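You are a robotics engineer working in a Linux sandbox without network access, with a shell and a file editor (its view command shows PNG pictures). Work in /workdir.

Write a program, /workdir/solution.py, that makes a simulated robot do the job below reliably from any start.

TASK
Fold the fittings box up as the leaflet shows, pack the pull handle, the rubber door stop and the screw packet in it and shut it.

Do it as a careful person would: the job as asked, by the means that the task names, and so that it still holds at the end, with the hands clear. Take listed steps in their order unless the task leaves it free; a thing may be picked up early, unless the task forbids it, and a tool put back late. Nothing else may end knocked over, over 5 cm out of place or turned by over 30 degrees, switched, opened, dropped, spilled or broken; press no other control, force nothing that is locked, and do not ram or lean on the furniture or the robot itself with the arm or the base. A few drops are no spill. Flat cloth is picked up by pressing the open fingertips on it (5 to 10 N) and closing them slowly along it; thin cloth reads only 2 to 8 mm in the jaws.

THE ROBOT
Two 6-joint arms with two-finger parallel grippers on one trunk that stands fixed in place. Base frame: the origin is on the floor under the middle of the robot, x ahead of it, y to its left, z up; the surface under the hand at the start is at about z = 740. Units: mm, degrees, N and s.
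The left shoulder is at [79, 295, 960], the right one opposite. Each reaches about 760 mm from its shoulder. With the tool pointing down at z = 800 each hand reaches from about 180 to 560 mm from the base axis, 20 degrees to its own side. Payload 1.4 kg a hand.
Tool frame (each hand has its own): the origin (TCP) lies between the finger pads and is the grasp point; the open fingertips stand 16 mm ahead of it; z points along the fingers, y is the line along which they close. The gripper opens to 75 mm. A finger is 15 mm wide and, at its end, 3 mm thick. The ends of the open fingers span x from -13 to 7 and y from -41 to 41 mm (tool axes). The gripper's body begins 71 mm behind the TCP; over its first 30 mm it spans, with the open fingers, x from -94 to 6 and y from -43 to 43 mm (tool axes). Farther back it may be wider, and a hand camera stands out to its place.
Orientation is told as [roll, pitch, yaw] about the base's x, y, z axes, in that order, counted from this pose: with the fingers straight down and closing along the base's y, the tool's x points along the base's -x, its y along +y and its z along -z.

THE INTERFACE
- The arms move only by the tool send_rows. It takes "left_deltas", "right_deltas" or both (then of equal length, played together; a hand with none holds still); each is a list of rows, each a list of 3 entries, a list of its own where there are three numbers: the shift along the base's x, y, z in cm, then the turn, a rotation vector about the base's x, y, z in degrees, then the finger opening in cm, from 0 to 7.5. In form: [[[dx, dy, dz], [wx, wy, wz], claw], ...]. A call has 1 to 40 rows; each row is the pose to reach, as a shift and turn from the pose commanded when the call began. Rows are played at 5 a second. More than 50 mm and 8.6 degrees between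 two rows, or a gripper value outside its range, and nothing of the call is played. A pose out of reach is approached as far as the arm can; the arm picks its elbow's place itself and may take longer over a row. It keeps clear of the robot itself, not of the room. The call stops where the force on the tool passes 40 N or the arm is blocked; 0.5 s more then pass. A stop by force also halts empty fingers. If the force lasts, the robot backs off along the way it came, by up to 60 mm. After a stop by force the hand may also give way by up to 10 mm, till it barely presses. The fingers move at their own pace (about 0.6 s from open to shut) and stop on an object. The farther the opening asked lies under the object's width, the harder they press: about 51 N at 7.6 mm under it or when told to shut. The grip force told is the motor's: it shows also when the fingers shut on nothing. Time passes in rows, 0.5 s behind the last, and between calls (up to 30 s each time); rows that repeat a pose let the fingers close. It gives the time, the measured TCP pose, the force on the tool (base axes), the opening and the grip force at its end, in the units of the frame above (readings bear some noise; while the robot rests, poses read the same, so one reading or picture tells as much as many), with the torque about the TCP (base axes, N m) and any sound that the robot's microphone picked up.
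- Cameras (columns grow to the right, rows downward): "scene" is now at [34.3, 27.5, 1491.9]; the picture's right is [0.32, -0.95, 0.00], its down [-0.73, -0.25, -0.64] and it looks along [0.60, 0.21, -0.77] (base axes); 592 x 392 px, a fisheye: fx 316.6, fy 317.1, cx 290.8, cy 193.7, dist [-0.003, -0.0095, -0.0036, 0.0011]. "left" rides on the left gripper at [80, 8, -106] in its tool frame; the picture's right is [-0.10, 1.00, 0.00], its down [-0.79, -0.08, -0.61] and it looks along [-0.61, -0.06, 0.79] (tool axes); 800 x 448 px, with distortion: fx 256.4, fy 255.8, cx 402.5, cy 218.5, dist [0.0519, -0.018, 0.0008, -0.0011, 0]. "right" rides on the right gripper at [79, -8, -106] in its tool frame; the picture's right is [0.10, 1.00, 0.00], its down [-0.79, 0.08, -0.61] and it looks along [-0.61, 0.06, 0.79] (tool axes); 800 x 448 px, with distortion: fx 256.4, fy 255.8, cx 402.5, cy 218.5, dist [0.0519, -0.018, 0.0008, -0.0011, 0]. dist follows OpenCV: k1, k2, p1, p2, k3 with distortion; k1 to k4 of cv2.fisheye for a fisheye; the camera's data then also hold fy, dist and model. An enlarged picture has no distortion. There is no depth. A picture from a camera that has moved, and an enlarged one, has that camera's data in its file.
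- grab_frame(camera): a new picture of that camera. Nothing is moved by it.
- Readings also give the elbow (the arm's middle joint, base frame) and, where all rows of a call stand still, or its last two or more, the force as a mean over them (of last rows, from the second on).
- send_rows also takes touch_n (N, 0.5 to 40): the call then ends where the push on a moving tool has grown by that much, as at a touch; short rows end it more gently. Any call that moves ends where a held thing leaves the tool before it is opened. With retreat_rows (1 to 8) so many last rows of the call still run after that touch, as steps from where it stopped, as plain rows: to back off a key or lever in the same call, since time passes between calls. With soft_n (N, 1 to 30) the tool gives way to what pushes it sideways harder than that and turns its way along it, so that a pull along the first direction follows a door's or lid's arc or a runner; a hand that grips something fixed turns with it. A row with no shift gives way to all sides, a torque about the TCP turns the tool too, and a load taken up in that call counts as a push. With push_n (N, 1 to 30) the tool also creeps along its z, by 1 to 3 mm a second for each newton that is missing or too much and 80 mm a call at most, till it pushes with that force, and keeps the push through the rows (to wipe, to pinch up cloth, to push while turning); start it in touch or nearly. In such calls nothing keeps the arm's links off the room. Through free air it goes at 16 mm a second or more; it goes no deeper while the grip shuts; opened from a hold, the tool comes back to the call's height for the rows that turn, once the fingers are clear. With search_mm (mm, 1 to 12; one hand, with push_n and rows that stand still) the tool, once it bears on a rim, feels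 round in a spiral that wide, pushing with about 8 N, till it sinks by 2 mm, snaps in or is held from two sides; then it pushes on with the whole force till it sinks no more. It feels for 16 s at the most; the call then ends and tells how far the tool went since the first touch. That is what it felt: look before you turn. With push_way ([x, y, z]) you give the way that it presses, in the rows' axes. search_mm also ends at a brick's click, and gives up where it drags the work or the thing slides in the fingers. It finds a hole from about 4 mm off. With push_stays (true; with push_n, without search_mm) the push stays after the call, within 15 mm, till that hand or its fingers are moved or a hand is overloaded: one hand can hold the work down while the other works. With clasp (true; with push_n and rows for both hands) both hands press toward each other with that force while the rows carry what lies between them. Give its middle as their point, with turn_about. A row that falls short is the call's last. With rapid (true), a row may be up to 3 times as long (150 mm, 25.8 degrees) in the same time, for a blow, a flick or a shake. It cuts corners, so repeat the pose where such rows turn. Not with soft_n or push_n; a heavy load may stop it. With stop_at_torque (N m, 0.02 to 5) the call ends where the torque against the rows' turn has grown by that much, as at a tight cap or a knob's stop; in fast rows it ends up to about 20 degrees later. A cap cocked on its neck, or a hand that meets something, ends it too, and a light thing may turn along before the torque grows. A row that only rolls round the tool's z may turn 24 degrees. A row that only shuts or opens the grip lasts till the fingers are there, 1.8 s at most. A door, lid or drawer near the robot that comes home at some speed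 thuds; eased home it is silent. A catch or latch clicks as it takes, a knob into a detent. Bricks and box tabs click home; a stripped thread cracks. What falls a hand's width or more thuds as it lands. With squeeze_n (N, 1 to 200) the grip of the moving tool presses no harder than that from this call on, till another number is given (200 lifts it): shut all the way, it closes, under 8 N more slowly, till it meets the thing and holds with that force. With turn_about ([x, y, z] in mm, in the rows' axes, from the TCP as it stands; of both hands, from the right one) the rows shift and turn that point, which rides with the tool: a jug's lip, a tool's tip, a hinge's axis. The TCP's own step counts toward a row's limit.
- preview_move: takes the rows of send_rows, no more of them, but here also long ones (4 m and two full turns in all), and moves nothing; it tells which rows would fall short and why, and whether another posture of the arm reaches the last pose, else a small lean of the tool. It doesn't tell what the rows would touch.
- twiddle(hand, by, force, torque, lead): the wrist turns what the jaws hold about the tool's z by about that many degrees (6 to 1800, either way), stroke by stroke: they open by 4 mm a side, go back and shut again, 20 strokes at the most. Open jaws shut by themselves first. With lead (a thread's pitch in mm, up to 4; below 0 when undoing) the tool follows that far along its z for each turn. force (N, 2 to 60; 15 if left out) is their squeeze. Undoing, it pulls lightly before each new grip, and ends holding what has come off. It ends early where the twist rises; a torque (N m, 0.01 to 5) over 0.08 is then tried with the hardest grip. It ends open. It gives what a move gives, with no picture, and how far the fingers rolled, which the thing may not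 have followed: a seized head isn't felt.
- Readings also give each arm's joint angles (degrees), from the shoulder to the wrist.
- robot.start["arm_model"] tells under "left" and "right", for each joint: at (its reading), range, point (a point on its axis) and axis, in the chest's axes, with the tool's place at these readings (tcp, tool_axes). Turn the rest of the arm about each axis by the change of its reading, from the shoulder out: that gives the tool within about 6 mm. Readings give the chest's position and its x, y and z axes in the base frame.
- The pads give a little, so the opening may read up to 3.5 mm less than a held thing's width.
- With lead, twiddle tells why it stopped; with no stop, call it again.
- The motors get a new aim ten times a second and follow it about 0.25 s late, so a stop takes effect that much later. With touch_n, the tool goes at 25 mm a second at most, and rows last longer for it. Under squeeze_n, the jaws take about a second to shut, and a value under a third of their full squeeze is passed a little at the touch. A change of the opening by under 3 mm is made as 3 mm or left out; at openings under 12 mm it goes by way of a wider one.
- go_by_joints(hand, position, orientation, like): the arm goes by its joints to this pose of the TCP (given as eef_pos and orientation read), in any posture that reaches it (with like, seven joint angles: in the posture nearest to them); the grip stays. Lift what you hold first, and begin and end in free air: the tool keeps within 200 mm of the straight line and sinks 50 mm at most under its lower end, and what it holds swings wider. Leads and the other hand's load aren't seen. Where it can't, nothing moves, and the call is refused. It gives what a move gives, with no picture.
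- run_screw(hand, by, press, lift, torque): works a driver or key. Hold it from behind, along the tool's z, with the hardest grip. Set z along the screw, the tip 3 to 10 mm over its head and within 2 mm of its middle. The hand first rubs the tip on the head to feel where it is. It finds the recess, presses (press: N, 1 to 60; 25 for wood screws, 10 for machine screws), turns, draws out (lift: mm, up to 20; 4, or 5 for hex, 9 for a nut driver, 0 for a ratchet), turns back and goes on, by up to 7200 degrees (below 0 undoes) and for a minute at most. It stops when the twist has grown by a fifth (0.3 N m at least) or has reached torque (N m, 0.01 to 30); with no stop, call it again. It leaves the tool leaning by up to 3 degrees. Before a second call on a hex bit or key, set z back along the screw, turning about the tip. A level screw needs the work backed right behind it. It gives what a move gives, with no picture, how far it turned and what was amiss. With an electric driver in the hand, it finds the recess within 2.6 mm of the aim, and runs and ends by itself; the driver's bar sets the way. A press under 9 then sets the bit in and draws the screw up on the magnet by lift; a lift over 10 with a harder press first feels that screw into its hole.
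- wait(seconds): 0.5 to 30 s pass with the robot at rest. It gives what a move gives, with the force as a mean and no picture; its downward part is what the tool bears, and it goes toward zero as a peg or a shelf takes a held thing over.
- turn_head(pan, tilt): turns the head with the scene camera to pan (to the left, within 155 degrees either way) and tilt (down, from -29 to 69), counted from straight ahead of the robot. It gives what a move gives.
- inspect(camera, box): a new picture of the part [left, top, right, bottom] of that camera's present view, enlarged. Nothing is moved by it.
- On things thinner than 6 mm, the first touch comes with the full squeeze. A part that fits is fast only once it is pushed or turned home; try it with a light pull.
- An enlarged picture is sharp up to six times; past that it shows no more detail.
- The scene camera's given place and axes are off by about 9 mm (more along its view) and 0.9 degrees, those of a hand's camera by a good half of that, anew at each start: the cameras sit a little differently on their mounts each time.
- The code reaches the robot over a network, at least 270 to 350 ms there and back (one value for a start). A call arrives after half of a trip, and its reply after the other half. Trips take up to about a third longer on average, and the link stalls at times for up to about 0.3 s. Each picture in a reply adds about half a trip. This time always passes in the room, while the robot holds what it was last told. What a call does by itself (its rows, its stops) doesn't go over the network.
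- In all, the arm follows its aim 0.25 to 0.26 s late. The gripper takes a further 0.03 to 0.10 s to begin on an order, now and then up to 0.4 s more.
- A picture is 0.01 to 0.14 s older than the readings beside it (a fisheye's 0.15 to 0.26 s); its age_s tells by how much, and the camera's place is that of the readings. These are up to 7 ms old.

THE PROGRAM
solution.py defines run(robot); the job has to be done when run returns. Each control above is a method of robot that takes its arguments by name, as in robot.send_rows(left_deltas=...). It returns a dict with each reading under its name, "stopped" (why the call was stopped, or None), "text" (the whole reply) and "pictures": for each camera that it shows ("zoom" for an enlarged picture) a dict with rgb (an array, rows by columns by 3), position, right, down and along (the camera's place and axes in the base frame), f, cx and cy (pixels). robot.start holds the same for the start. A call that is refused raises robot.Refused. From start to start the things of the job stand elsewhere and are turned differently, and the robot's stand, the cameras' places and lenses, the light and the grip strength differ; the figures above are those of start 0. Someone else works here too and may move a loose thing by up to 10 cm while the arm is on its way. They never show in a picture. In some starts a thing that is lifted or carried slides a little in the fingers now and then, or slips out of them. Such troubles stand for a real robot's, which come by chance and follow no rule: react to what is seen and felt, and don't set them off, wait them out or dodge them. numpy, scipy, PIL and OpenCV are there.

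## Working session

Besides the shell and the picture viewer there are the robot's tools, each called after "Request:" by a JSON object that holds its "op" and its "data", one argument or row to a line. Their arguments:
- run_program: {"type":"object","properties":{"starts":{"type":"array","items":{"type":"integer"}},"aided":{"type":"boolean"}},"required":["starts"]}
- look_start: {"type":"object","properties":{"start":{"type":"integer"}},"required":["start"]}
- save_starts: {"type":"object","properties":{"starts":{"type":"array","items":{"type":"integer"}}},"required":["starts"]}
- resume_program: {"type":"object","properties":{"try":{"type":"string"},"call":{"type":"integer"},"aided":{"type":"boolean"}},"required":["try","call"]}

Start 0 reads:
t: 0.0
left_eef_pos: [324.2, 228.9, 998.4]
left_orientation: [-0.3, -0.5, -0.2]
left_force: [-0.4, 0.0, -0.1]
left_wrist_torque: [0.05, 0.01, 0.02]
left_finger_gap: 75.0
left_gripper_force: 0.0
left_joint angles: [13.0, 9.2, 0.0, 90.3, 79.9, 89.9, 12.7]
left_elbow: [120.8, 285.9, 1221.2]
right_eef_pos: [320.2, -86.2, 951.6]
right_orientation: [1.3, -0.2, 0.8]
right_force: [0.0, -0.2, 0.5]
right_wrist_torque: [0.0, 0.02, 0.01]
right_finger_gap: 75.0
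right_gripper_force: 0.1
right_joint angles: [34.7, 21.5, 0.0, 85.5, 72.2, 89.0, 33.9]
right_elbow: [156.1, -234.0, 1206.0]
chest position: [-0.0, 0.0, 960.0]
chest axes: [[1.0, 0.0, 0.0], [0.0, 1.0, 0.0], [0.0, 0.0, 1.0]]
head pan, tilt: [18.9, 50.3]
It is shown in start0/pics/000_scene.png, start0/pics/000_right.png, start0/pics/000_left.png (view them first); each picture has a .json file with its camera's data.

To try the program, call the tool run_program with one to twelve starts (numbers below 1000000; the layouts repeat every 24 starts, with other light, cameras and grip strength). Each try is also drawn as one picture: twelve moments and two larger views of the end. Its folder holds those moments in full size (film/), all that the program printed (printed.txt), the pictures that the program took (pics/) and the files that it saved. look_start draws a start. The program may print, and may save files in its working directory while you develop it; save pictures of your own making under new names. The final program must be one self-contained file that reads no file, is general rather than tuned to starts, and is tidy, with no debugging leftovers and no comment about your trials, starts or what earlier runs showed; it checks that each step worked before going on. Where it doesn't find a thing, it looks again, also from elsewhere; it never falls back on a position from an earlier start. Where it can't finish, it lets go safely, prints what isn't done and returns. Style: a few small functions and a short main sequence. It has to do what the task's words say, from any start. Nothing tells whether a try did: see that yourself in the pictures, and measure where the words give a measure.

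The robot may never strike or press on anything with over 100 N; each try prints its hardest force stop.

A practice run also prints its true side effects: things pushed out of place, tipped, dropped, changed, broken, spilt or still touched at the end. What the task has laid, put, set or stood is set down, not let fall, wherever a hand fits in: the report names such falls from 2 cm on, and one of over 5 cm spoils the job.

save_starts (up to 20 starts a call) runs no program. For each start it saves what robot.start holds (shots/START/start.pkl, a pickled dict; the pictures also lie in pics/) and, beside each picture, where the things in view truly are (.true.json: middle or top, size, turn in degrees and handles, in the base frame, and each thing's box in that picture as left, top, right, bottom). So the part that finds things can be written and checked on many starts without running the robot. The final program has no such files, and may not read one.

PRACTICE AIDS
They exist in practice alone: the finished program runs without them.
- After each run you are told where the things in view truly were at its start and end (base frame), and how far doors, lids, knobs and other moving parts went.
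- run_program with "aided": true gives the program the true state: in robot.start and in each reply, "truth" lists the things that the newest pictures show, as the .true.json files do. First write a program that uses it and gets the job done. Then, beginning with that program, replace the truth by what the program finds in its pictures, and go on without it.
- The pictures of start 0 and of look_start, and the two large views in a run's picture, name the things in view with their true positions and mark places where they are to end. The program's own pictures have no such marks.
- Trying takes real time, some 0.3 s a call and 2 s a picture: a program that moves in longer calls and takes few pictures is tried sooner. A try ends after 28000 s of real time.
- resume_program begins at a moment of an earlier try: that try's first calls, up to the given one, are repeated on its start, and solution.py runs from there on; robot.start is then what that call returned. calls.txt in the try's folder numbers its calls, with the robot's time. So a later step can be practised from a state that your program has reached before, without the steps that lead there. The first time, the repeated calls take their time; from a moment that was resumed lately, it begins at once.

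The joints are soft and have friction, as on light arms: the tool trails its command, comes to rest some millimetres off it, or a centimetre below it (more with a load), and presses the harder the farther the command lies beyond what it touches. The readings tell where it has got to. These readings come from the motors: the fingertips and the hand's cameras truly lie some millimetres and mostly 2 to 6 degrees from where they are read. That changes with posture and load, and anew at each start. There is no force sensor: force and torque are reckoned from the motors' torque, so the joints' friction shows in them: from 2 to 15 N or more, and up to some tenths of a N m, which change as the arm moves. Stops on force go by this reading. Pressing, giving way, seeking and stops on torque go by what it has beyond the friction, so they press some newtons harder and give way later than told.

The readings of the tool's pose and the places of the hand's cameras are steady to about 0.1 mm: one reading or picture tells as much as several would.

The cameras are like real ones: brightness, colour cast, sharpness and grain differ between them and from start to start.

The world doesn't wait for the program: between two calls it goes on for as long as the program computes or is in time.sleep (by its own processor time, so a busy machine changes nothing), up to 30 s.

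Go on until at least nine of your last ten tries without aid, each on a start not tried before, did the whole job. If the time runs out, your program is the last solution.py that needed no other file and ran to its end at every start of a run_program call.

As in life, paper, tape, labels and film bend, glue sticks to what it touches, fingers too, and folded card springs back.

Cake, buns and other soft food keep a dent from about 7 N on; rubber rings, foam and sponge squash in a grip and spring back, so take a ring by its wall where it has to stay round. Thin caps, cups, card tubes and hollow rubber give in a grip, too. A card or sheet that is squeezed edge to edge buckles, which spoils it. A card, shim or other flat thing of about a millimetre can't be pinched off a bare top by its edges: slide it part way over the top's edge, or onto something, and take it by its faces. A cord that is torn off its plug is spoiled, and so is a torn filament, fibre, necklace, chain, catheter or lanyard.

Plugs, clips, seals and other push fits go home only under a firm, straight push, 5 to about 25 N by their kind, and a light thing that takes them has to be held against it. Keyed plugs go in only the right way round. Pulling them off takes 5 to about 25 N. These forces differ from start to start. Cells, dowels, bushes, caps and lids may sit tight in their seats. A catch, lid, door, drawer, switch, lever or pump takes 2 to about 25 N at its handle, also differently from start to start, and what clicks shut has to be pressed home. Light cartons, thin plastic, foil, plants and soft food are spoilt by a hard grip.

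```bash
cd /workdir; ls -laR . | head -50; cat start0/pics/*.json; nproc; free -g; python3 -V
```

```text
.:
total 16
drwxr-xr-x  4 agent agent 4096 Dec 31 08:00 .
drwxr-xr-x 22 root  root  4096 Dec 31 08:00 ..
drwxr-xr-x  2 agent agent 4096 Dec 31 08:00 pics
drwxr-xr-x  3 agent agent 4096 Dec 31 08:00 start0

./pics:
total 8
drwxr-xr-x 2 agent agent 4096 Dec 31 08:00 .
drwxr-xr-x 4 agent agent 4096 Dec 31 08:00 ..

./start0:
total 12
drwxr-xr-x 3 agent agent 4096 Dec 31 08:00 .
drwxr-xr-x 4 agent agent 4096 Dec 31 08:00 ..
drwxr-xr-x 2 agent agent 4096 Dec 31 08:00 pics

./start0/pics:
total 1324
drwxr-xr-x 2 agent agent   4096 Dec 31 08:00 .
drwxr-xr-x 3 agent agent   4096 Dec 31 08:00 ..
-rw-r--r-- 1 agent agent    275 Jan  1  1970 000_left.json
-rw-r--r-- 1 agent agent 455925 Jan  1  1970 000_left.png
-rw-r--r-- 1 agent agent    273 Jan  1  1970 000_right.json
-rw-r--r-- 1 agent agent 524764 Jan  1  1970 000_right.png
-rw-r--r-- 1 agent agent    271 Jan  1  1970 000_scene.json
-rw-r--r-- 1 agent agent 347706 Jan  1  1970 000_scene.png
{"position": [244.2, 236.8, 1103.0], "right": [0.101, 0.9949, -0.0041], "down": [0.7808, -0.0768, 0.6199], "along": [0.6165, -0.0658, -0.7846], "f": 256.4, "cx": 402.5, "cy": 218.5, "fy": 255.8, "dist": [0.0519, -0.018, 0.0008, -0.0011, 0], "model": "radial", "age_s": 0.028}{"position": [240.9, -97.5, 1057.8], "right": [-0.1116, 0.9935, 0.0224], "down": [0.7837, 0.0741, 0.6167], "along": [0.611, 0.0863, -0.7869], "f": 256.4, "cx": 402.5, "cy": 218.5, "fy": 255.8, "dist": [0.0519, -0.018, 0.0008, -0.0011, 0], "model": "radial", "age_s": 0.045}{"position": [34.3, 27.5, 1491.9], "right": [0.3244, -0.9459, 0.0], "down": [-0.7277, -0.2496, -0.6389], "along": [0.6043, 0.2073, -0.7693], "f": 316.6, "cx": 290.8, "cy": 193.7, "fy": 317.1, "dist":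 [-0.003, -0.0095, -0.0036, 0.0011], "model": "fisheye", "age_s": 0.239}2
               total        used        free      shared  buff/cache   available
Mem:               3           0           3           0           0           3
Swap:              0           0           0
Python 3.13.15
```

View /workdir/start0/pics/000_scene.png

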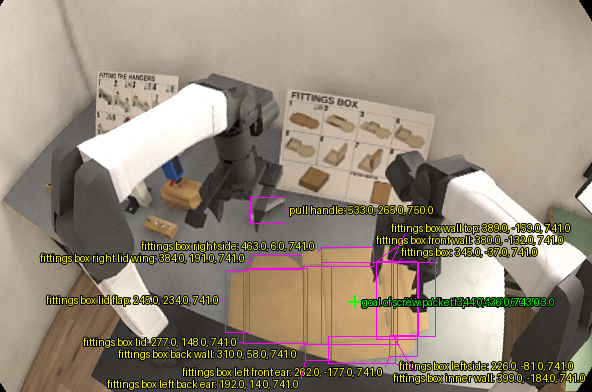

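View /workdir/start0/pics/000_right.png

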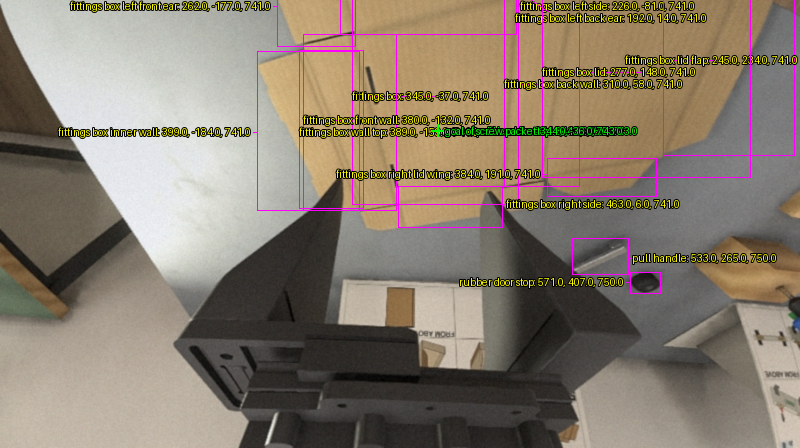

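View /workdir/start0/pics/000_left.png

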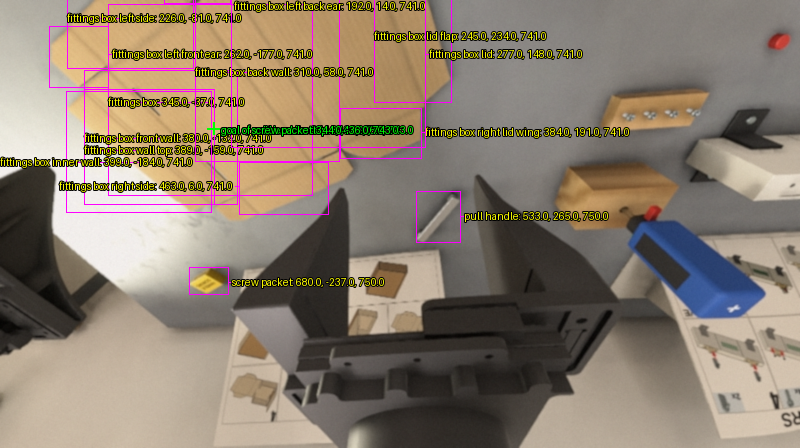

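Request:
{"op": "save_starts", "data": {
  "starts": [0,1,2,3,4,5,6,7,8,9,10,11,12,13,14,15,16,17,18,19]
}}

```text
shots/0: start.pkl, pics/000_scene.true.json, pics/000_right.true.json, pics/000_left.true.json
shots/1: start.pkl, pics/000_scene.true.json, pics/000_right.true.json, pics/000_left.true.json
shots/2: start.pkl, pics/000_scene.true.json, pics/000_right.true.json, pics/000_left.true.json
shots/3: start.pkl, pics/000_scene.true.json, pics/000_right.true.json, pics/000_left.true.json
shots/4: start.pkl, pics/000_scene.true.json, pics/000_right.true.json, pics/000_left.true.json
shots/5: start.pkl, pics/000_scene.true.json, pics/000_right.true.json, pics/000_left.true.json
shots/6: start.pkl, pics/000_scene.true.json, pics/000_right.true.json, pics/000_left.true.json
shots/7: start.pkl, pics/000_scene.true.json, pics/000_right.true.json, pics/000_left.true.json
shots/8: start.pkl, pics/000_scene.true.json, pics/000_right.true.json, pics/000_left.true.json
shots/9: start.pkl, pics/000_scene.true.json, pics/000_right.true.json, pics/000_left.true.json
shots/10: start.pkl, pics/000_scene.true.json, pics/000_right.true.json, pics/000_left.true.json
shots/11: start.pkl, pics/000_scene.true.json, pics/000_right.true.json, pics/000_left.true.json
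shots/12: start.pkl, pics/000_scene.true.json, pics/000_right.true.json, pics/000_left.true.json
shots/13: start.pkl, pics/000_scene.true.json, pics/000_right.true.json, pics/000_left.true.json
shots/14: start.pkl, pics/000_scene.true.json, pics/000_right.true.json, pics/000_left.true.json
shots/15: start.pkl, pics/000_scene.true.json, pics/000_right.true.json, pics/000_left.true.json
shots/16: start.pkl, pics/000_scene.true.json, pics/000_right.true.json, pics/000_left.true.json
shots/17: start.pkl, pics/000_scene.true.json, pics/000_right.true.json, pics/000_left.true.json
shots/18: start.pkl, pics/000_scene.true.json, pics/000_right.true.json, pics/000_left.true.json
shots/19: start.pkl, pics/000_scene.true.json, pics/000_right.true.json, pics/000_left.true.json
```

Request:
{"op": "save_starts", "data": {
  "starts": [20,21,22,23]
}}

```text
shots/20: start.pkl, pics/000_scene.true.json, pics/000_right.true.json, pics/000_left.true.json
shots/21: start.pkl, pics/000_scene.true.json, pics/000_right.true.json, pics/000_left.true.json
shots/22: start.pkl, pics/000_scene.true.json, pics/000_right.true.json, pics/000_left.true.json
shots/23: start.pkl, pics/000_scene.true.json, pics/000_right.true.json, pics/000_left.true.json
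```

```bash
cd /workdir; ls shots/0 shots/0/pics; cat shots/0/pics/000_left.true.json; echo; python3 -c "
import pickle
d=pickle.load(open('shots/0/start.pkl','rb'))
for k,v in d.items():
    if k=='pictures': 
        for c,p in v.items(): print(c,{a:(b if a!='rgb' else b.shape) for a,b in p.items()})
    else: print(k,':',v)
"
```

```text
shots/0:
pics
start.pkl

shots/0/pics:
000_left.json
000_left.png
000_left.true.json
000_right.json
000_right.png
000_right.true.json
000_scene.json
000_scene.png
000_scene.true.json
{"time_s": 0.0, "things": [{"name": "fittings box", "centre": [345.0, -37.0, 741.0], "size": [203.0, 153.0, 3.0], "yaw": 20.0, "tilt": 0, "foot_top_z": [740.0, 743.0], "box": [108, 4, 312, 195]}, {"name": "pull handle", "centre": [533.0, 265.0, 750.0], "size": [112.0, 16.0, 21.0], "yaw": -34.0, "tilt": 0, "foot_top_z": [740.0, 761.0], "box": [416, 191, 460, 242]}, {"name": "fittings box inside", "top": [344.0, -36.0, 743.0], "size": [176.0, 116.0], "yaw": 20.0}, {"name": "rubber door stop", "centre": [571.0, 407.0, 750.0], "size": [38.0, 38.0, 21.0], "yaw": -9.0, "tilt": 0, "foot_top_z": [740.0, 761.0]}, {"name": "screw packet", "centre": [680.0, -237.0, 750.0], "size": [60.0, 40.0, 20.0], "yaw": -61.0, "tilt": 0, "foot_top_z": [740.0, 760.0], "box": [189, 267, 228, 294]}, {"name": "fittings box front wall", "centre": [380.0, -132.0, 741.0], "moves": "turns", "axis": [-0.94, -0.34, 0.0], "pivot": [371.0, -109.0, 741.0], "now": -0.0, "shut_open": [90.0, 0.0], "box": [84, 70, 237, 204]}, {"name": "fittings box left side", "centre": [226.0, -81.0, 741.0], "moves": "turns", "axis": [-0.34, 0.94, 0.0], "pivot": [249.0, -72.0, 741.0], "now": 0.0, "shut_open": [90.0, 0.0], "box": [67, -33, 193, 68]}, {"name": "fittings box wall top", "centre": [389.0, -159.0,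 741.0], "moves": "turns", "axis": [-0.94, -0.34, 0.0], "pivot": [388.0, -155.0, 741.0], "now": -0.0, "shut_open": [90.0, 0.0], "box": [84, 89, 214, 204]}, {"name": "fittings box left front ear", "centre": [262.0, -177.0, 741.0], "handles": [[279.0, -195.0, 741.0]], "moves": "turns", "axis": [-0.94, -0.34, 0.0], "pivot": [251.0, -150.0, 741.0], "now": -0.0, "shut_open": [90.0, 0.0], "box": [49, 26, 108, 87]}, {"name": "fittings box inner wall", "centre": [399.0, -184.0, 741.0], "handles": [[404.0, -199.0, 741.0]], "moves": "turns", "axis": [-0.94, -0.34, 0.0], "pivot": [390.0, -162.0, 741.0], "now": -0.0, "shut_open": [90.0, 0.0], "box": [66, 91, 211, 212]}, {"name": "fittings box back wall", "centre": [310.0, 58.0, 741.0], "moves": "turns", "axis": [0.94, 0.34, 0.0], "pivot": [318.0, 35.0, 741.0], "now": -0.0, "shut_open": [90.0, 0.0], "box": [195, -21, 339, 161]}, {"name": "fittings box left back ear", "centre": [192.0, 14.0, 741.0], "handles": [[194.0, 37.0, 741.0]], "moves": "turns", "axis": [0.94, 0.34, 0.0], "pivot": [201.0, -12.0, 741.0], "now": 0.0, "shut_open": [90.0, 0.0], "box": [164, -33, 230, 3]}, {"name": "fittings box right lid wing", "centre": [384.0, 191.0, 741.0], "handles": [[394.0, 206.0, 741.0]], "moves": "turns", "axis": [0.34, -0.94, 0.0], "pivot": [368.0, 181.0, 741.0], "now": 0.0, "shut_open": [90.0, 0.0], "box": [340, 108, 421, 158]}, {"name": "fittings box right side", "centre": [463.0, 6.0, 741.0], "moves": "turns", "axis": [0.34, -0.94, 0.0], "pivot": [440.0, -2.0, 741.0], "now": 0.0, "shut_open": [90.0, 0.0], "box": [239, 162, 328, 214]}, {"name": "fittings box lid flap", "centre": [245.0, 234.0, 741.0], "handles": [[241.0, 246.0, 741.0]], "moves": "turns", "axis": [0.94, 0.34, 0.0], "pivot": [252.0, 215.0, 741.0], "now": 0.0, "shut_open": [90.0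, 0.0], "box": [374, -31, 451, 102]}, {"name": "fittings box lid", "centre": [277.0, 148.0, 741.0], "moves": "turns", "axis": [0.94, 0.34, 0.0], "pivot": [301.0, 81.0, 741.0], "now": -0.0, "shut_open": [90.0, 0.0], "box": [231, -33, 425, 147]}]}
stopped : None
text : t: 0.0
left_eef_pos: [324.2, 228.9, 998.4]
left_orientation: [-0.3, -0.5, -0.2]
left_force: [-0.4, 0.0, -0.1]
left_wrist_torque: [0.05, 0.01, 0.02]
left_finger_gap: 75.0
left_gripper_force: 0.0
left_joint angles: [13.0, 9.2, 0.0, 90.3, 79.9, 89.9, 12.7]
left_elbow: [120.8, 285.9, 1221.2]
right_eef_pos: [320.2, -86.2, 951.6]
right_orientation: [1.3, -0.2, 0.8]
right_force: [0.0, -0.2, 0.5]
right_wrist_torque: [0.0, 0.02, 0.01]
right_finger_gap: 75.0
right_gripper_force: 0.1
right_joint angles: [34.7, 21.5, 0.0, 85.5, 72.2, 89.0, 33.9]
right_elbow: [156.1, -234.0, 1206.0]
chest position: [-0.0, 0.0, 960.0]
chest axes: [[1.0, 0.0, 0.0], [0.0, 1.0, 0.0], [0.0, 0.0, 1.0]]
head pan, tilt: [18.9, 50.3]
t : 0.0
left_eef_pos : [324.2, 228.9, 998.4]
left_orientation : [-0.3, -0.5, -0.2]
left_force : [-0.4, 0.0, -0.1]
left_wrist_torque : [0.05, 0.01, 0.02]
left_finger_gap : 75.0
left_gripper_force : 0.0
left_joint angles : [13.0, 9.2, 0.0, 90.3, 79.9, 89.9, 12.7]
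left_elbow : [120.8, 285.9, 1221.2]
right_eef_pos : [320.2, -86.2, 951.6]
right_orientation : [1.3, -0.2, 0.8]
right_force : [0.0, -0.2, 0.5]
right_wrist_torque : [0.0, 0.02, 0.01]
right_finger_gap : 75.0
right_gripper_force : 0.1
right_joint angles : [34.7, 21.5, 0.0, 85.5, 72.2, 89.0, 33.9]
right_elbow : [156.1, -234.0, 1206.0]
chest position : [-0.0, 0.0, 960.0]
chest axes : [[1.0, 0.0, 0.0], [0.0, 1.0, 0.0], [0.0, 0.0, 1.0]]
head pan, tilt : [18.9, 50.3]
scene {'position': array([  34.3,   27.5, 1491.9]), 'right': array([ 0.3244, -0.9459,  0.    ]), 'down': array([-0.7277, -0.2496, -0.6389]), 'along': array([ 0.6043,  0.2073, -0.7693]), 'f': 316.6, 'cx': 290.8, 'cy': 193.7, 'fy': 317.1, 'dist': array([-0.003 , -0.0095, -0.0036,  0.0011]), 'model': 'fisheye', 'age_s': 0.239, 'rgb': (392, 592, 3)}
right {'position': array([ 240.9,  -97.5, 1057.8]), 'right': array([-0.1116,  0.9935,  0.0224]), 'down': array([0.7837, 0.0741, 0.6167]), 'along': array([ 0.611 ,  0.0863, -0.7869]), 'f': 256.4, 'cx': 402.5, 'cy': 218.5, 'fy': 255.8, 'dist': array([ 0.0519, -0.018 ,  0.0008, -0.0011,  0.    ]), 'model': 'radial', 'age_s': 0.045, 'rgb': (448, 800, 3)}
left {'position': array([ 244.2,  236.8, 1103. ]), 'right': array([ 0.101 ,  0.9949, -0.0041]), 'down': array([ 0.7808, -0.0768,  0.6199]), 'along': array([ 0.6165, -0.0658, -0.7846]), 'f': 256.4, 'cx': 402.5, 'cy': 218.5, 'fy': 255.8, 'dist': array([ 0.0519, -0.018 ,  0.0008, -0.0011,  0.    ]), 'model': 'radial', 'age_s': 0.028, 'rgb': (448, 800, 3)}
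arm_model : {'left': {'at': [12.96, 9.24, 0.0, 90.31, 79.87, 89.86, 12.75], 'range': [[-148.0, 173.0], [-88.0, 118.0], [0.0, 0.0], [2.0, 175.0], [-88.0, 88.0], [2.0, 178.0], [-118.0, 118.0]], 'point': [[60.0, 300.0, -40.9], [79.5, 295.5, 0.0], [79.5, 295.5, 0.0], [120.8, 286.0, 260.6], [366.0, 229.6, 279.1], [405.2, 220.6, 205.5], [367.0, 229.2, 169.8]], 'axis': [[0.0, 0.0, -1.0], [0.2243, 0.9745, 0.0], [0.0, 0.0, 0.0], [0.2243, 0.9745, 0.0], [0.2243, 0.9745, 0.0], [0.9745, -0.2243, 0.0101], [-0.0093, 0.0047, 0.9999]], 'slides': [False, False, False, False, False, False, False], 'tcp': [324.2, 228.8, 38.4], 'tool_axes': [[-1.0, 0.0037, -0.0093], [0.0037, 1.0, -0.0047], [0.0093, -0.0047, -0.9999]]}, 'right': {'at': [34.73, 21.46, 0.0, 85.45, 72.18, 89.02, 33.92], 'range': [[-148.0, 173.0], [-88.0, 118.0], [0.0, 0.0], [2.0, 175.0], [-88.0, 88.0], [2.0, 178.0], [-118.0, 118.0]], 'point': [[60.0, -300.0, -40.9], [76.4, -288.6, 0.0], [76.4, -288.6, 0.0], [155.8, -233.6, 245.7], [362.8, -90.1, 231.8], [396.2, -66.9, 158.5], [363.9, -88.6, 122.5]], 'axis': [[0.0, 0.0, 1.0], [-0.5697, 0.8219, 0.0], [0.0, 0.0, 0.0], [-0.5697, 0.8219, 0.0], [-0.5697, 0.8219, 0.0], [-0.8218, -0.5696, -0.0158], [0.0033, 0.023, -0.9997]], 'slides': [False, False, False, False, False, False, False], 'tcp': [320.3, -86.2, -8.6], 'tool_axes': [[-0.9999, -0.0142, -0.0036], [-0.0143, 0.9996, 0.0229], [0.0033, 0.023, -0.9997]]}}
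```

```bash
cd /workdir; cat > summ.py <<'E'
import json,pickle,numpy as np,glob
np.set_printoptions(suppress=True,precision=1)
def things(s):
    T={}
    for f in glob.glob(f'shots/{s}/pics/*.true.json'):
        for t in json.load(open(f))['things']: T[t['name']]=t
    return T
if __name__=='__main__':
  for s in range(24):
    T=things(s); d=pickle.load(open(f'shots/{s}/start.pkl','rb'))
    b=T['fittings box']
    lid=T.get('fittings box lid') or T.get('fittings box back wall')
    v=np.array(lid['centre'])-b['centre']
    print(s,b['centre'],b['size'],b['yaw'],'liddir',round(np.degrees(np.arctan2(v[1],v[0]))),'|',*[(n[:4],T[n]['centre'][:2],T[n]['size'],T[n]['yaw']) if n in T else None for n in ['pull handle','rubber door stop','screw packet']],[n for n in T if not n.startswith('fitt') and n not in ['pull handle','rubber door stop','screw packet']])
E
python3 summ.py
python3 -c "
from PIL import Image
for k in range(2):
    M=Image.new('RGB',(592*3,392*4))
    for i in range(12):
        M.paste(Image.open(f'shots/{k*12+i}/pics/000_scene.png'),(i%3*592,i//3*392))
    M.save(f'm{k}.png')
"
```

```text
0 [345.0, -37.0, 741.0] [203.0, 153.0, 3.0] 20.0 liddir 110 | ('pull', [533.0, 265.0], [112.0, 16.0, 21.0], -34.0) ('rubb', [571.0, 407.0], [38.0, 38.0, 21.0], -9.0) ('scre', [680.0, -237.0], [60.0, 40.0, 20.0], -61.0) []Traceback (most recent call last):
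  File "/workdir/summ.py", line 13, in <module>
    v=np.array(lid['centre'])-b['centre']
               ~~~^^^^^^^^^^
TypeError: 'NoneType' object is not subscriptable
```

View /workdir/m0.png

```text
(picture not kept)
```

View /workdir/m1.png

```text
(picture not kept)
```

```bash
cd /workdir; cat > summ.py <<'E'
import json,pickle,numpy as np,glob
np.set_printoptions(suppress=True,precision=1)
def things(s):
    T={}
    for f in glob.glob(f'shots/{s}/pics/*.true.json'):
        for t in json.load(open(f))['things']: T[t['name']]=t
    return T
if __name__=='__main__':
  for s in range(24):
    T=things(s); d=pickle.load(open(f'shots/{s}/start.pkl','rb'))
    b=T['fittings box']
    lid=T.get('fittings box lid') or T.get('fittings box back wall')
    ld=None
    if lid:
      v=np.array(lid['centre'])-b['centre']; ld=round(np.degrees(np.arctan2(v[1],v[0])))
    print(s,b['centre'],b['size'],b['yaw'],'lid',ld,len(T),'|',*[(n[:4],T[n]['centre'][:2],T[n]['size'],T[n]['yaw']) if n in T else None for n in ['pull handle','rubber door stop','screw packet']])
E
python3 summ.py | sed 's/\.0//g'
cat > solution.py <<'E'
def run(robot):
    r=robot.turn_head(pan=-10,tilt=45)
    print(r['text'])
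    r=robot.grab_frame(camera='scene')
    print(r['text'])
    r=robot.inspect(camera='scene',box=[200,100,400,240])
    print(r['text'], {k:(v if k!='rgb' else v.shape) for k,v in r['pictures']['zoom'].items()})
    for b in ([210,110,310,180],[290,110,390,180],[210,160,310,230],[290,160,390,230],[180,220,420,380]):
        robot.inspect(camera='scene',box=b)
E
```

```text
0 [345, -37, 741] [203, 153, 3] 20 lid 110 16 | ('pull', [533, 265], [112, 16, 21], -34) ('rubb', [571, 407], [38, 38, 21], -9) ('scre', [680, -237], [60, 40, 20], -61)
1 [489, -105, 741] [203, 153, 3] 2 lid None 13 | ('pull', [587, 306], [112, 16, 21], -35) ('rubb', [446, 262], [38, 38, 21], -62) ('scre', [679, -95], [60, 40, 20], 38)
2 [345, 123, 741] [203, 153, 3] 153 lid -117 16 | ('pull', [246, 372], [112, 16, 21], 102) ('rubb', [517, 322], [38, 38, 21], 25) ('scre', [452, -214], [60, 40, 20], -142)
3 [422, -105, 741] [203, 153, 3] -169 lid None 12 | ('pull', [515, 173], [112, 16, 21], -90) ('rubb', [348, 220], [38, 38, 21], -158) ('scre', [745, -393], [60, 40, 20], 98)
4 [369, 29, 741] [203, 153, 3] 156 lid -114 13 | ('pull', [519, 348], [112, 16, 21], -47) ('rubb', [329, 322], [38, 38, 21], -165) ('scre', [448, -376], [60, 40, 20], -45)
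5 [455, -45, 741] [203, 153, 3] -22 lid 68 16 | ('pull', [651, 240], [112, 16, 21], 128) ('rubb', [505, 334], [38, 38, 21], 179) ('scre', [641, -370], [60, 40, 20], 121)
6 [443, -149, 741] [203, 153, 3] -4 lid 86 16 | ('pull', [544, 216], [112, 16, 21], -77) ('rubb', [256, 159], [38, 38, 21], -69) ('scre', [472, -443], [60, 40, 20], -23)
7 [442, -135, 741] [203, 153, 3] 19 lid 109 16 | ('pull', [642, 202], [112, 16, 21], 2) ('rubb', [462, 342], [38, 38, 21], -117) ('scre', [674, -352], [60, 40, 20], -164)
8 [398, -134, 741] [203, 153, 3] -16 lid None 13 | ('pull', [604, 216], [112, 16, 21], 54) ('rubb', [358, 370], [38, 38, 21], -144) ('scre', [543, -359], [60, 40, 20], -170)
9 [441, -26, 741] [203, 153, 3] 14 lid 104 16 | ('pull', [314, 316], [112, 16, 21], 60) ('rubb', [454, 457], [38, 38, 21], -16) ('scre', [500, -251], [60, 40, 20], 124)
10 [383, -77, 741] [203, 153, 3] -162 lid -72 16 | ('pull', [435, 369], [112, 16, 21], -20) ('rubb', [229, 414], [38, 38, 21], 108) None
11 [296, 37, 741] [203, 153, 3] 13 lid 103 16 | ('pull', [593, 356], [112, 16, 21], -10) ('rubb', [417, 352], [38, 38, 21], -99) ('scre', [410, -292], [60, 40, 20], 19)
12 [447, -42, 741] [203, 153, 3] 2 lid 92 16 | ('pull', [635, 328], [112, 16, 21], 116) ('rubb', [421, 350], [38, 38, 21], -3) ('scre', [433, -299], [60, 40, 20], 149)
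13 [411, -31, 741] [203, 153, 3] 157 lid -113 16 | ('pull', [513, 295], [112, 16, 21], 158) ('rubb', [498, 194], [38, 38, 21], 140) ('scre', [404, -429], [60, 40, 20], 107)
14 [417, -16, 741] [203, 153, 3] -23 lid None 13 | ('pull', [546, 355], [112, 16, 21], -17) ('rubb', [388, 324], [38, 38, 21], 51) ('scre', [551, -348], [60, 40, 20], 57)
15 [371, 9, 741] [203, 153, 3] 145 lid -124 16 | ('pull', [428, 298], [112, 16, 21], -171) ('rubb', [400, 429], [38, 38, 21], 180) ('scre', [481, -260], [60, 40, 20], -76)
16 [404, 161, 741] [203, 153, 3] 176 lid -94 16 | ('pull', [454, 377], [112, 16, 21], 19) ('rubb', [410, 481], [38, 38, 21], 89) ('scre', [599, -309], [60, 40, 20], -8)
17 [441, -1, 741] [203, 153, 3] 2 lid 92 16 | ('pull', [502, 387], [112, 16, 21], -7) ('rubb', [602, 300], [38, 38, 21], -16) None
18 [418, 125, 741] [203, 153, 3] 176 lid -94 13 | ('pull', [531, 391], [112, 16, 21], -100) ('rubb', [724, 457], [38, 38, 21], -167) ('scre', [626, -102], [60, 40, 20], 10)
19 [281, -123, 741] [203, 153, 3] -18 lid 72 16 | ('pull', [494, 272], [112, 16, 21], 106) ('rubb', [229, 383], [38, 38, 21], -173) ('scre', [450, -324], [60, 40, 20], 160)
20 [395, 34, 741] [203, 153, 3] -7 lid 83 16 | ('pull', [637, 175], [112, 16, 21], 119) ('rubb', [595, 321], [38, 38, 21], 71) ('scre', [636, -31], [60, 40, 20], 104)
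21 [351, 10, 741] [203, 153, 3] -163 lid -73 16 | ('pull', [398, 366], [112, 16, 21], -40) ('rubb', [573, 356], [38, 38, 21], 89) ('scre', [567, -317], [60, 40, 20], -9)
22 [349, -89, 741] [203, 153, 3] 0 lid 90 16 | ('pull', [471, 269], [112, 16, 21], -55) ('rubb', [320, 283], [38, 38, 21], 121) ('scre', [300, -382], [60, 40, 20], 68)
23 [360, 29, 741] [203, 153, 3] -26 lid 64 16 | ('pull', [337, 464], [112, 16, 21], 37) ('rubb', [631, 340], [38, 38, 21], -157) ('scre', [528, -202], [60, 40, 20], 106)
```

Request:
{"op": "run_program", "data": {
  "starts": [1],
  "aided": true
}}

```text
start 1: the program ran to its end; ended at 5 s after 8 calls; force stops 0; side effects: none; picture: runs/003_start1/film.png
truly, at the start (base frame, mm): fittings box middle [489.0, -105.0, 741.0], turned 2.0 degrees; pull handle middle [587.0, 306.0, 750.0], turned -35.0 degrees; fittings box inside top [489.0, -104.0, 743.0], turned 2.0 degrees; rubber door stop middle [446.0, 262.0, 750.0], turned -62.0 degrees; screw packet middle [679.0, -95.0, 750.0], turned 38.0 degrees; hanger screw middle [470.0, 478.0, 762.0], turned 0.0 degrees; hanger screw middle [470.0, 453.0, 762.0], turned 0.0 degrees; hanger screw middle [470.0, 503.0, 762.0], turned 0.0 degrees; hanger screw middle [470.0, 528.0, 762.0], turned 0.0 degrees; screw block middle [470.0, 490.0, 750.0], turned -90.0 degrees; hub cap middle [400.0, 660.0, 745.0], turned 0.0 degrees; electric cross screwdriver middle [584.0, 470.0, 899.0], turned -90.0 degrees; way bar (green end pushed in: it drives in; red: o middle [579.0, 470.0, 848.0], slid to 5.0 (shut -5.0, open 5.0); fittings box inner wall middle [495.0, -262.0, 741.0], turned to -0.0 degrees (shut 90.0, open 0.0); fittings box left front ear middle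 [367.0, -212.0, 741.0], turned to -0.0 degrees (shut 90.0, open 0.0); electric cross screwdriver shaft middle [585.0, 470.0, 795.0], turned to -0.0 degrees (shut 0.0, open 360.0)
truly, at the end (base frame, mm): fittings box middle [489.0, -105.0, 741.0], turned 2.0 degrees; pull handle middle [587.0, 306.0, 750.0], turned -35.0 degrees; fittings box inside top [489.0, -104.0, 743.0], turned 2.0 degrees; rubber door stop middle [446.0, 262.0, 750.0], turned -62.0 degrees; screw packet middle [679.0, -95.0, 750.0], turned 38.0 degrees; hanger screw middle [470.0, 478.0, 762.0], turned 0.0 degrees; hanger screw middle [470.0, 453.0, 762.0], turned 0.0 degrees; hanger screw middle [470.0, 503.0, 762.0], turned 0.0 degrees; hub cap middle [400.0, 605.0, 745.0], turned 0.0 degrees; hanger screw middle [470.0, 528.0, 762.0], turned 0.0 degrees; screw block middle [470.0, 490.0, 750.0], turned -90.0 degrees; hub cap middle [400.0, 660.0, 745.0], turned 0.0 degrees; electric cross screwdriver middle [584.0, 470.0, 899.0], turned -90.0 degrees; way bar (green end pushed in: it drives in; red: o middle [579.0, 470.0, 848.0], slid to 5.0 (shut -5.0, open 5.0); fittings box inner wall middle [495.0, -262.0, 741.0], turned to -0.0 degrees (shut 90.0, open 0.0); fittings box left front ear middle [367.0, -212.0, 741.0], turned to -0.0 degrees (shut 90.0, open 0.0)
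truly, parts that move: way bar (green end pushed in: it drives in; red: o slides from -5 (shut) to 5 (open) mm: 5 at the start, 5 to 5 on the way, 5 at the end; fittings box inner wall turns from 90 (shut) to 0 (open) degrees: -0 at the start, -0 to -0 on the way, -0 at the end; fittings box left front ear turns from 90 (shut) to 0 (open) degrees: -0 at the start, -0 to -0 on the way, -0 at the end; electric cross screwdriver shaft turns from 0 (shut) to 360 (open) degrees: -0 at the start, -0 to -0 on the way, -0 at the end
t: 1.4
left_eef_pos: [256.0, 475.2, 976.1]
left_orientation: [0.5, 0.6, 0.9]
left_force: [-0.4, 0.4, 0.5]
left_wrist_torque: [-0.01, 0.01, -0.04]
left_finger_gap: 74.9
left_gripper_force: 0.1
left_joint angles: [-35.8, 5.7, 0.0, 99.6, 75.0, 90.7, -34.9]
left_elbow: [97.9, 327.1, 1223.1]
right_eef_pos: [336.4, -511.2, 952.3]
right_orientation: [-1.6, -0.7, -1.0]
right_force: [-0.6, 1.1, -0.1]
right_wrist_torque: [0.0, 0.02, 0.04]
right_finger_gap: 74.9
right_gripper_force: 0.1
right_joint angles: [-33.0, 23.7, 0.0, 82.1, 72.8, 91.0, -32.0]
right_elbow: [166.1, -369.0, 1202.0]
chest position: [-0.0, -0.1, 959.9]
chest axes: [[1.0, 0.0, 0.0], [0.0, 1.0, 0.0], [0.0, 0.0, 1.0]]
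head pan, tilt: [-10.0, 45.0]
taken
2.77 times; it has an f, cx and cy of its own {'position': array([  43. ,  -15.7, 1500.1]), 'right': array([-0.174 , -0.9847,  0.    ]), 'down': array([-0.6961,  0.123 , -0.7073]), 'along': array([ 0.6965, -0.1231, -0.7069]), 'f': 876.3, 'cx': 266.5, 'cy': 368.0, 'age_s': 0.191, 'rgb': (592, 592, 3)}
```

```bash
cd /workdir; ls -R runs/003_start1; cat runs/003_start1/calls.txt; cat > mont.py <<'E'
import sys
from PIL import Image, ImageDraw
def mont(files,out,cols=3,w=592):
    ims=[Image.open(f).convert('RGB') for f in files]
    ims=[i.resize((w,int(i.height*w/i.width)),Image.LANCZOS) for i in ims]
    h=max(i.height for i in ims); rows=(len(ims)+cols-1)//cols
    M=Image.new('RGB',(w*cols,h*rows))
    for k,i in enumerate(ims):
        ImageDraw.Draw(i).text((4,4),files[k].split('/')[-1],fill=(255,0,0))
        M.paste(i,(k%cols*w,k//cols*h))
    M.save(out)
if __name__=='__main__':
    mont(sys.argv[3:],'m.png',int(sys.argv[1]),int(sys.argv[2]))
E
python3 mont.py 3 592 runs/003_start1/pics/*zoom*.png
```

```text
runs/003_start1:
calls.txt
film
film.png
pics
printed.txt
solution.py

runs/003_start1/film:
00_0s.png
01_0s.png
02_0s.png
03_2s.png
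04_2s.png
05_2s.png
06_2s.png
07_2s.png
08_2s.png
09_5s.png
10_5s.png
11_5s.png

runs/003_start1/pics:
000_left.json
000_left.png
000_right.json
000_right.png
000_scene.json
000_scene.png
002_scene.json
002_scene.png
003_zoom.json
003_zoom.png
004_zoom.json
004_zoom.png
005_zoom.json
005_zoom.png
006_zoom.json
006_zoom.png
007_zoom.json
007_zoom.png
008_zoom.json
008_zoom.png
1 1.4 s turn_head
2 1.8 s grab_frame
3 2.3 s inspect
4 2.8 s inspect
5 3.3 s inspect
6 3.9 s inspect
7 4.4 s inspect
8 4.9 s inspect
```

View /workdir/m.png

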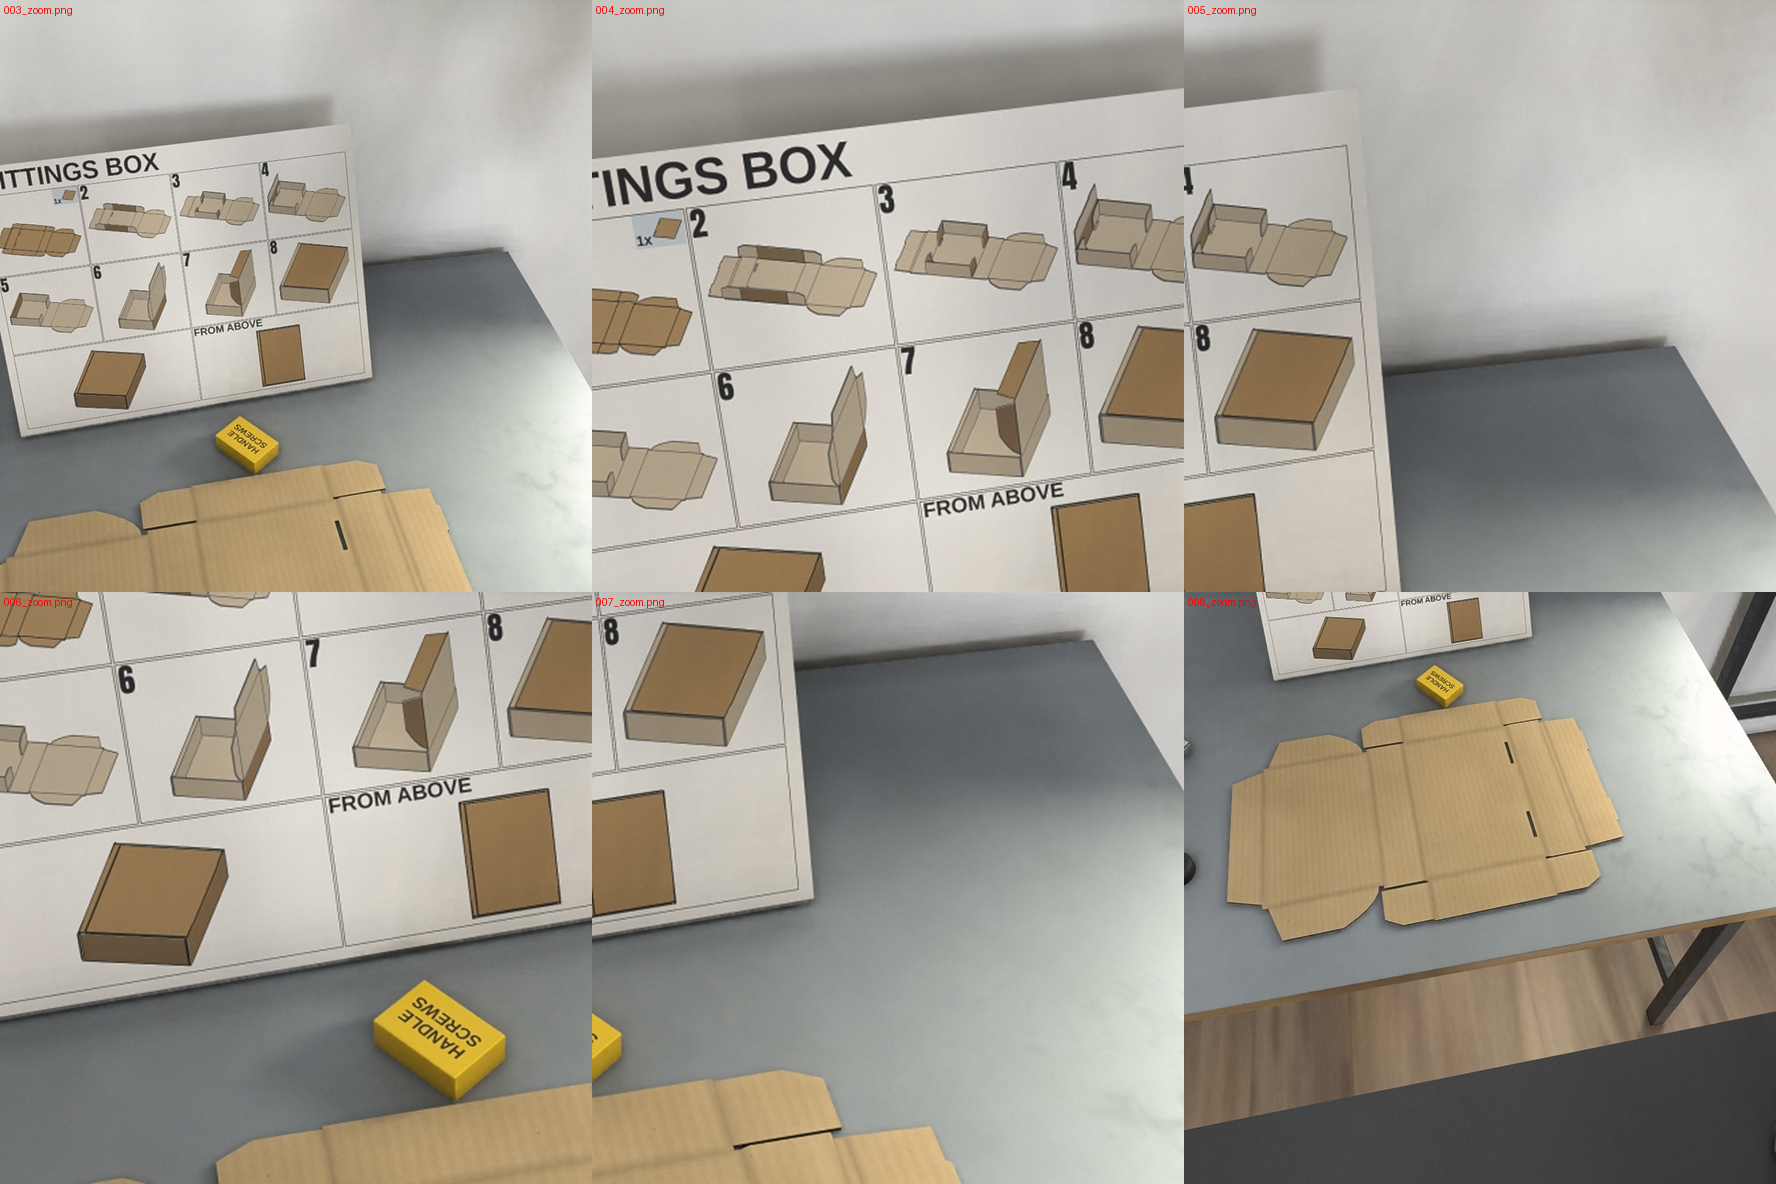

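```bash
cd /workdir; python3 -m pip list 2>/dev/null | head -30; mkdir -p dev; cat > dev/base.py <<'E'
import numpy as np, cv2, pickle
from scipy.spatial.transform import Rotation as Rot
np.set_printoptions(suppress=True, precision=1, linewidth=200)
DOWN = np.diag([-1.0, 1.0, -1.0])
def rot(axis, deg):
    a=np.array({'x':(1,0,0),'y':(0,1,0),'z':(0,0,1)}.get(axis,axis) if isinstance(axis,str) else axis,float)
    return Rot.from_rotvec(a/np.linalg.norm(a)*np.radians(deg)).as_matrix()
def rv(R): return np.degrees(Rot.from_matrix(R).as_rotvec())
class Bot:
    def __init__(s, robot):
        s.r=robot; s.last=robot.start
        s.cmd={h:[*s.read(h), s.last[h+'_finger_gap']] for h in ('left','right')}
    def read(s,h):
        return np.array(s.last[h+'_eef_pos'],float), Rot.from_euler('xyz',s.last[h+'_orientation'],degrees=True).as_matrix()@DOWN
    def go(s, step=30, turn=7, hold=0, **kw):
        ways={h:kw.pop(h) for h in ('left','right') if h in kw}
        ways={h:(w if isinstance(w,list) else [w]) for h,w in ways.items()}
        cur={h:list(s.cmd[h]) for h in ways}; rows={h:[] for h in ways}
        for i in range(max(map(len,ways.values()))):
            nxt={}
            for h,w in ways.items():
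                t=list(w[min(i,len(w)-1)])+[None]*2
                nxt[h]=[cur[h][k] if t[k] is None else np.array(t[k],float) for k in range(3)]
            n=int(np.ceil(max(1,*[max(np.linalg.norm(nxt[h][0]-cur[h][0])/step,np.linalg.norm(rv(nxt[h][1]@cur[h][1].T))/turn) for h in ways])))
            for h in ways:
                d=np.radians(rv(nxt[h][1]@cur[h][1].T))
                for k in range(1,n+1):
                    rows[h].append([cur[h][0]+(nxt[h][0]-cur[h][0])*k/n, Rot.from_rotvec(d*k/n).as_matrix()@cur[h][1], cur[h][2]+(nxt[h][2]-cur[h][2])*k/n])
            cur=nxt
        for h in ways: rows[h]+= [rows[h][-1]]*hold
        N=len(next(iter(rows.values())))
        for a in range(0,N,40):
            args={h+'_deltas':[[list((p-s.cmd[h][0])/10), list(rv(R@s.cmd[h][1].T)), float(np.clip(g/10,0,7.5))] for p,R,g in rows[h][a:a+40]] for h in ways}
            s.last=s.r.send_rows(**args,**kw)
            for h in ways: s.cmd[h]=list(rows[h][a:a+40][-1])
            if s.last['stopped']:
                print('STOPPED',s.last['stopped'])
                for h in ways: s.cmd[h][:2]=s.read(h)
                break
        return s.last
    def show(s,h,tag=''):
        p,R=s.read(h)
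        print(f"{tag} t={s.last['t']} {h} p={p} dp={p-s.cmd[h][0]} dr={rv(R@s.cmd[h][1].T)} F={np.array(s.last[h+'_force'])} gap={s.last[h+'_finger_gap']} q={np.array(s.last[h+'_joint angles'])}")
def project(c,P):
    P=np.atleast_2d(P)-c['position']; X=np.stack([P@c['right'],P@c['down'],P@c['along']],-1)
    x,y=X[:,0]/X[:,2],X[:,1]/X[:,2]; r2=x*x+y*y
    if c.get('model')=='fisheye':
        r=np.sqrt(r2)+1e-9; t=np.arctan(r); k=c['dist']; f=t*(1+k[0]*t**2+k[1]*t**4+k[2]*t**6+k[3]*t**8)/r; x,y=x*f,y*f
    elif c.get('model')=='radial':
        k=c['dist']; f=1+k[0]*r2+k[1]*r2**2; x,y=x*f+2*k[2]*x*y+k[3]*(r2+2*x*x), y*f+k[2]*(r2+2*y*y)+2*k[3]*x*y
    return np.stack([c['cx']+c['f']*x,c['cy']+c.get('fy',c['f'])*y],-1)
E
cat > dev/e1.py <<'E'
def run(robot):
    b=Bot(robot)
    robot.turn_head(pan=0,tilt=55)
    c=robot.grab_frame(camera='scene')['pictures']['scene']
    r=b.go(right=(None,),hold=2); print(r['text'], r.keys(), r['pictures'].keys()); b.show('right')
    def zoom(p,w=50):
        u=project(c,p)[0]; robot.inspect(camera='scene',box=[int(u[0]-w),int(u[1]-w),int(u[0]+w),int(u[1]+w)])
    zoom([489,-105,741],60); zoom([485,90,741],60)
    # tool z along +y, tool x up / sideways
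    Ra=np.array([[0,0,1],[1,0,0],[0,1,0]],float).T
    Ra=rot('x',60)@DOWN
    b.go(right=([400,-100,1050],Ra,75)); b.show('right'); zoom(b.read('right')[0]-Ra[:,2]*70,70)
    b.go(right=(None,None,0),hold=3); b.show('right'); zoom(b.read('right')[0]-Ra[:,2]*70,70)
    Ra=rot('x',70)@rot('z',90)@DOWN
    b.go(right=([400,0,1050],Ra,0)); b.show('right'); zoom(b.read('right')[0]-Ra[:,2]*70,70)
    robot.grab_frame(camera='right')
    for a in (-40,-40,-50):
        Ra=Ra@rot('z',-a)
        b.go(right=([400,0,1050],Ra,0)); b.show('right'); zoom(b.read('right')[0]-Ra[:,2]*70,70)
    b.go(right=(None,None,75),hold=3); b.show('right'); zoom(b.read('right')[0]-Ra[:,2]*70,70)
    Ra=rot('z',30)@DOWN
    b.go(right=([480,-100,820],Ra,0)); b.show('right')
    for z in (800,780,770,765,760,755,750,745,740,735,730,740,750,760,770,780):
        b.go(right=([480,-100,z],Ra,0),hold=2); b.show('right',z)
    for d in ([2,0,0],[4,0,0],[8,0,0],[16,0,0],[8,0,0],[4,0,0],[0,0,0],[0,4,0],[0,8,0],[0,16,0],[0,8,0],[0,0,0]):
        b.go(right=(np.add([480,-100,790],d),Ra,0),hold=2); b.show('right',d)
    r=robot.grab_frame(camera='right'); print([t['name'] for t in r['truth']])
    r=robot.grab_frame(camera='scene'); print([t['name'] for t in r['truth']])
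    r=b.go(right=([480,-100,850],)); print([t['name'] for t in r.get('truth',[])])
E
cat dev/base.py dev/e1.py > solution.py
```

```text
(no output)
```

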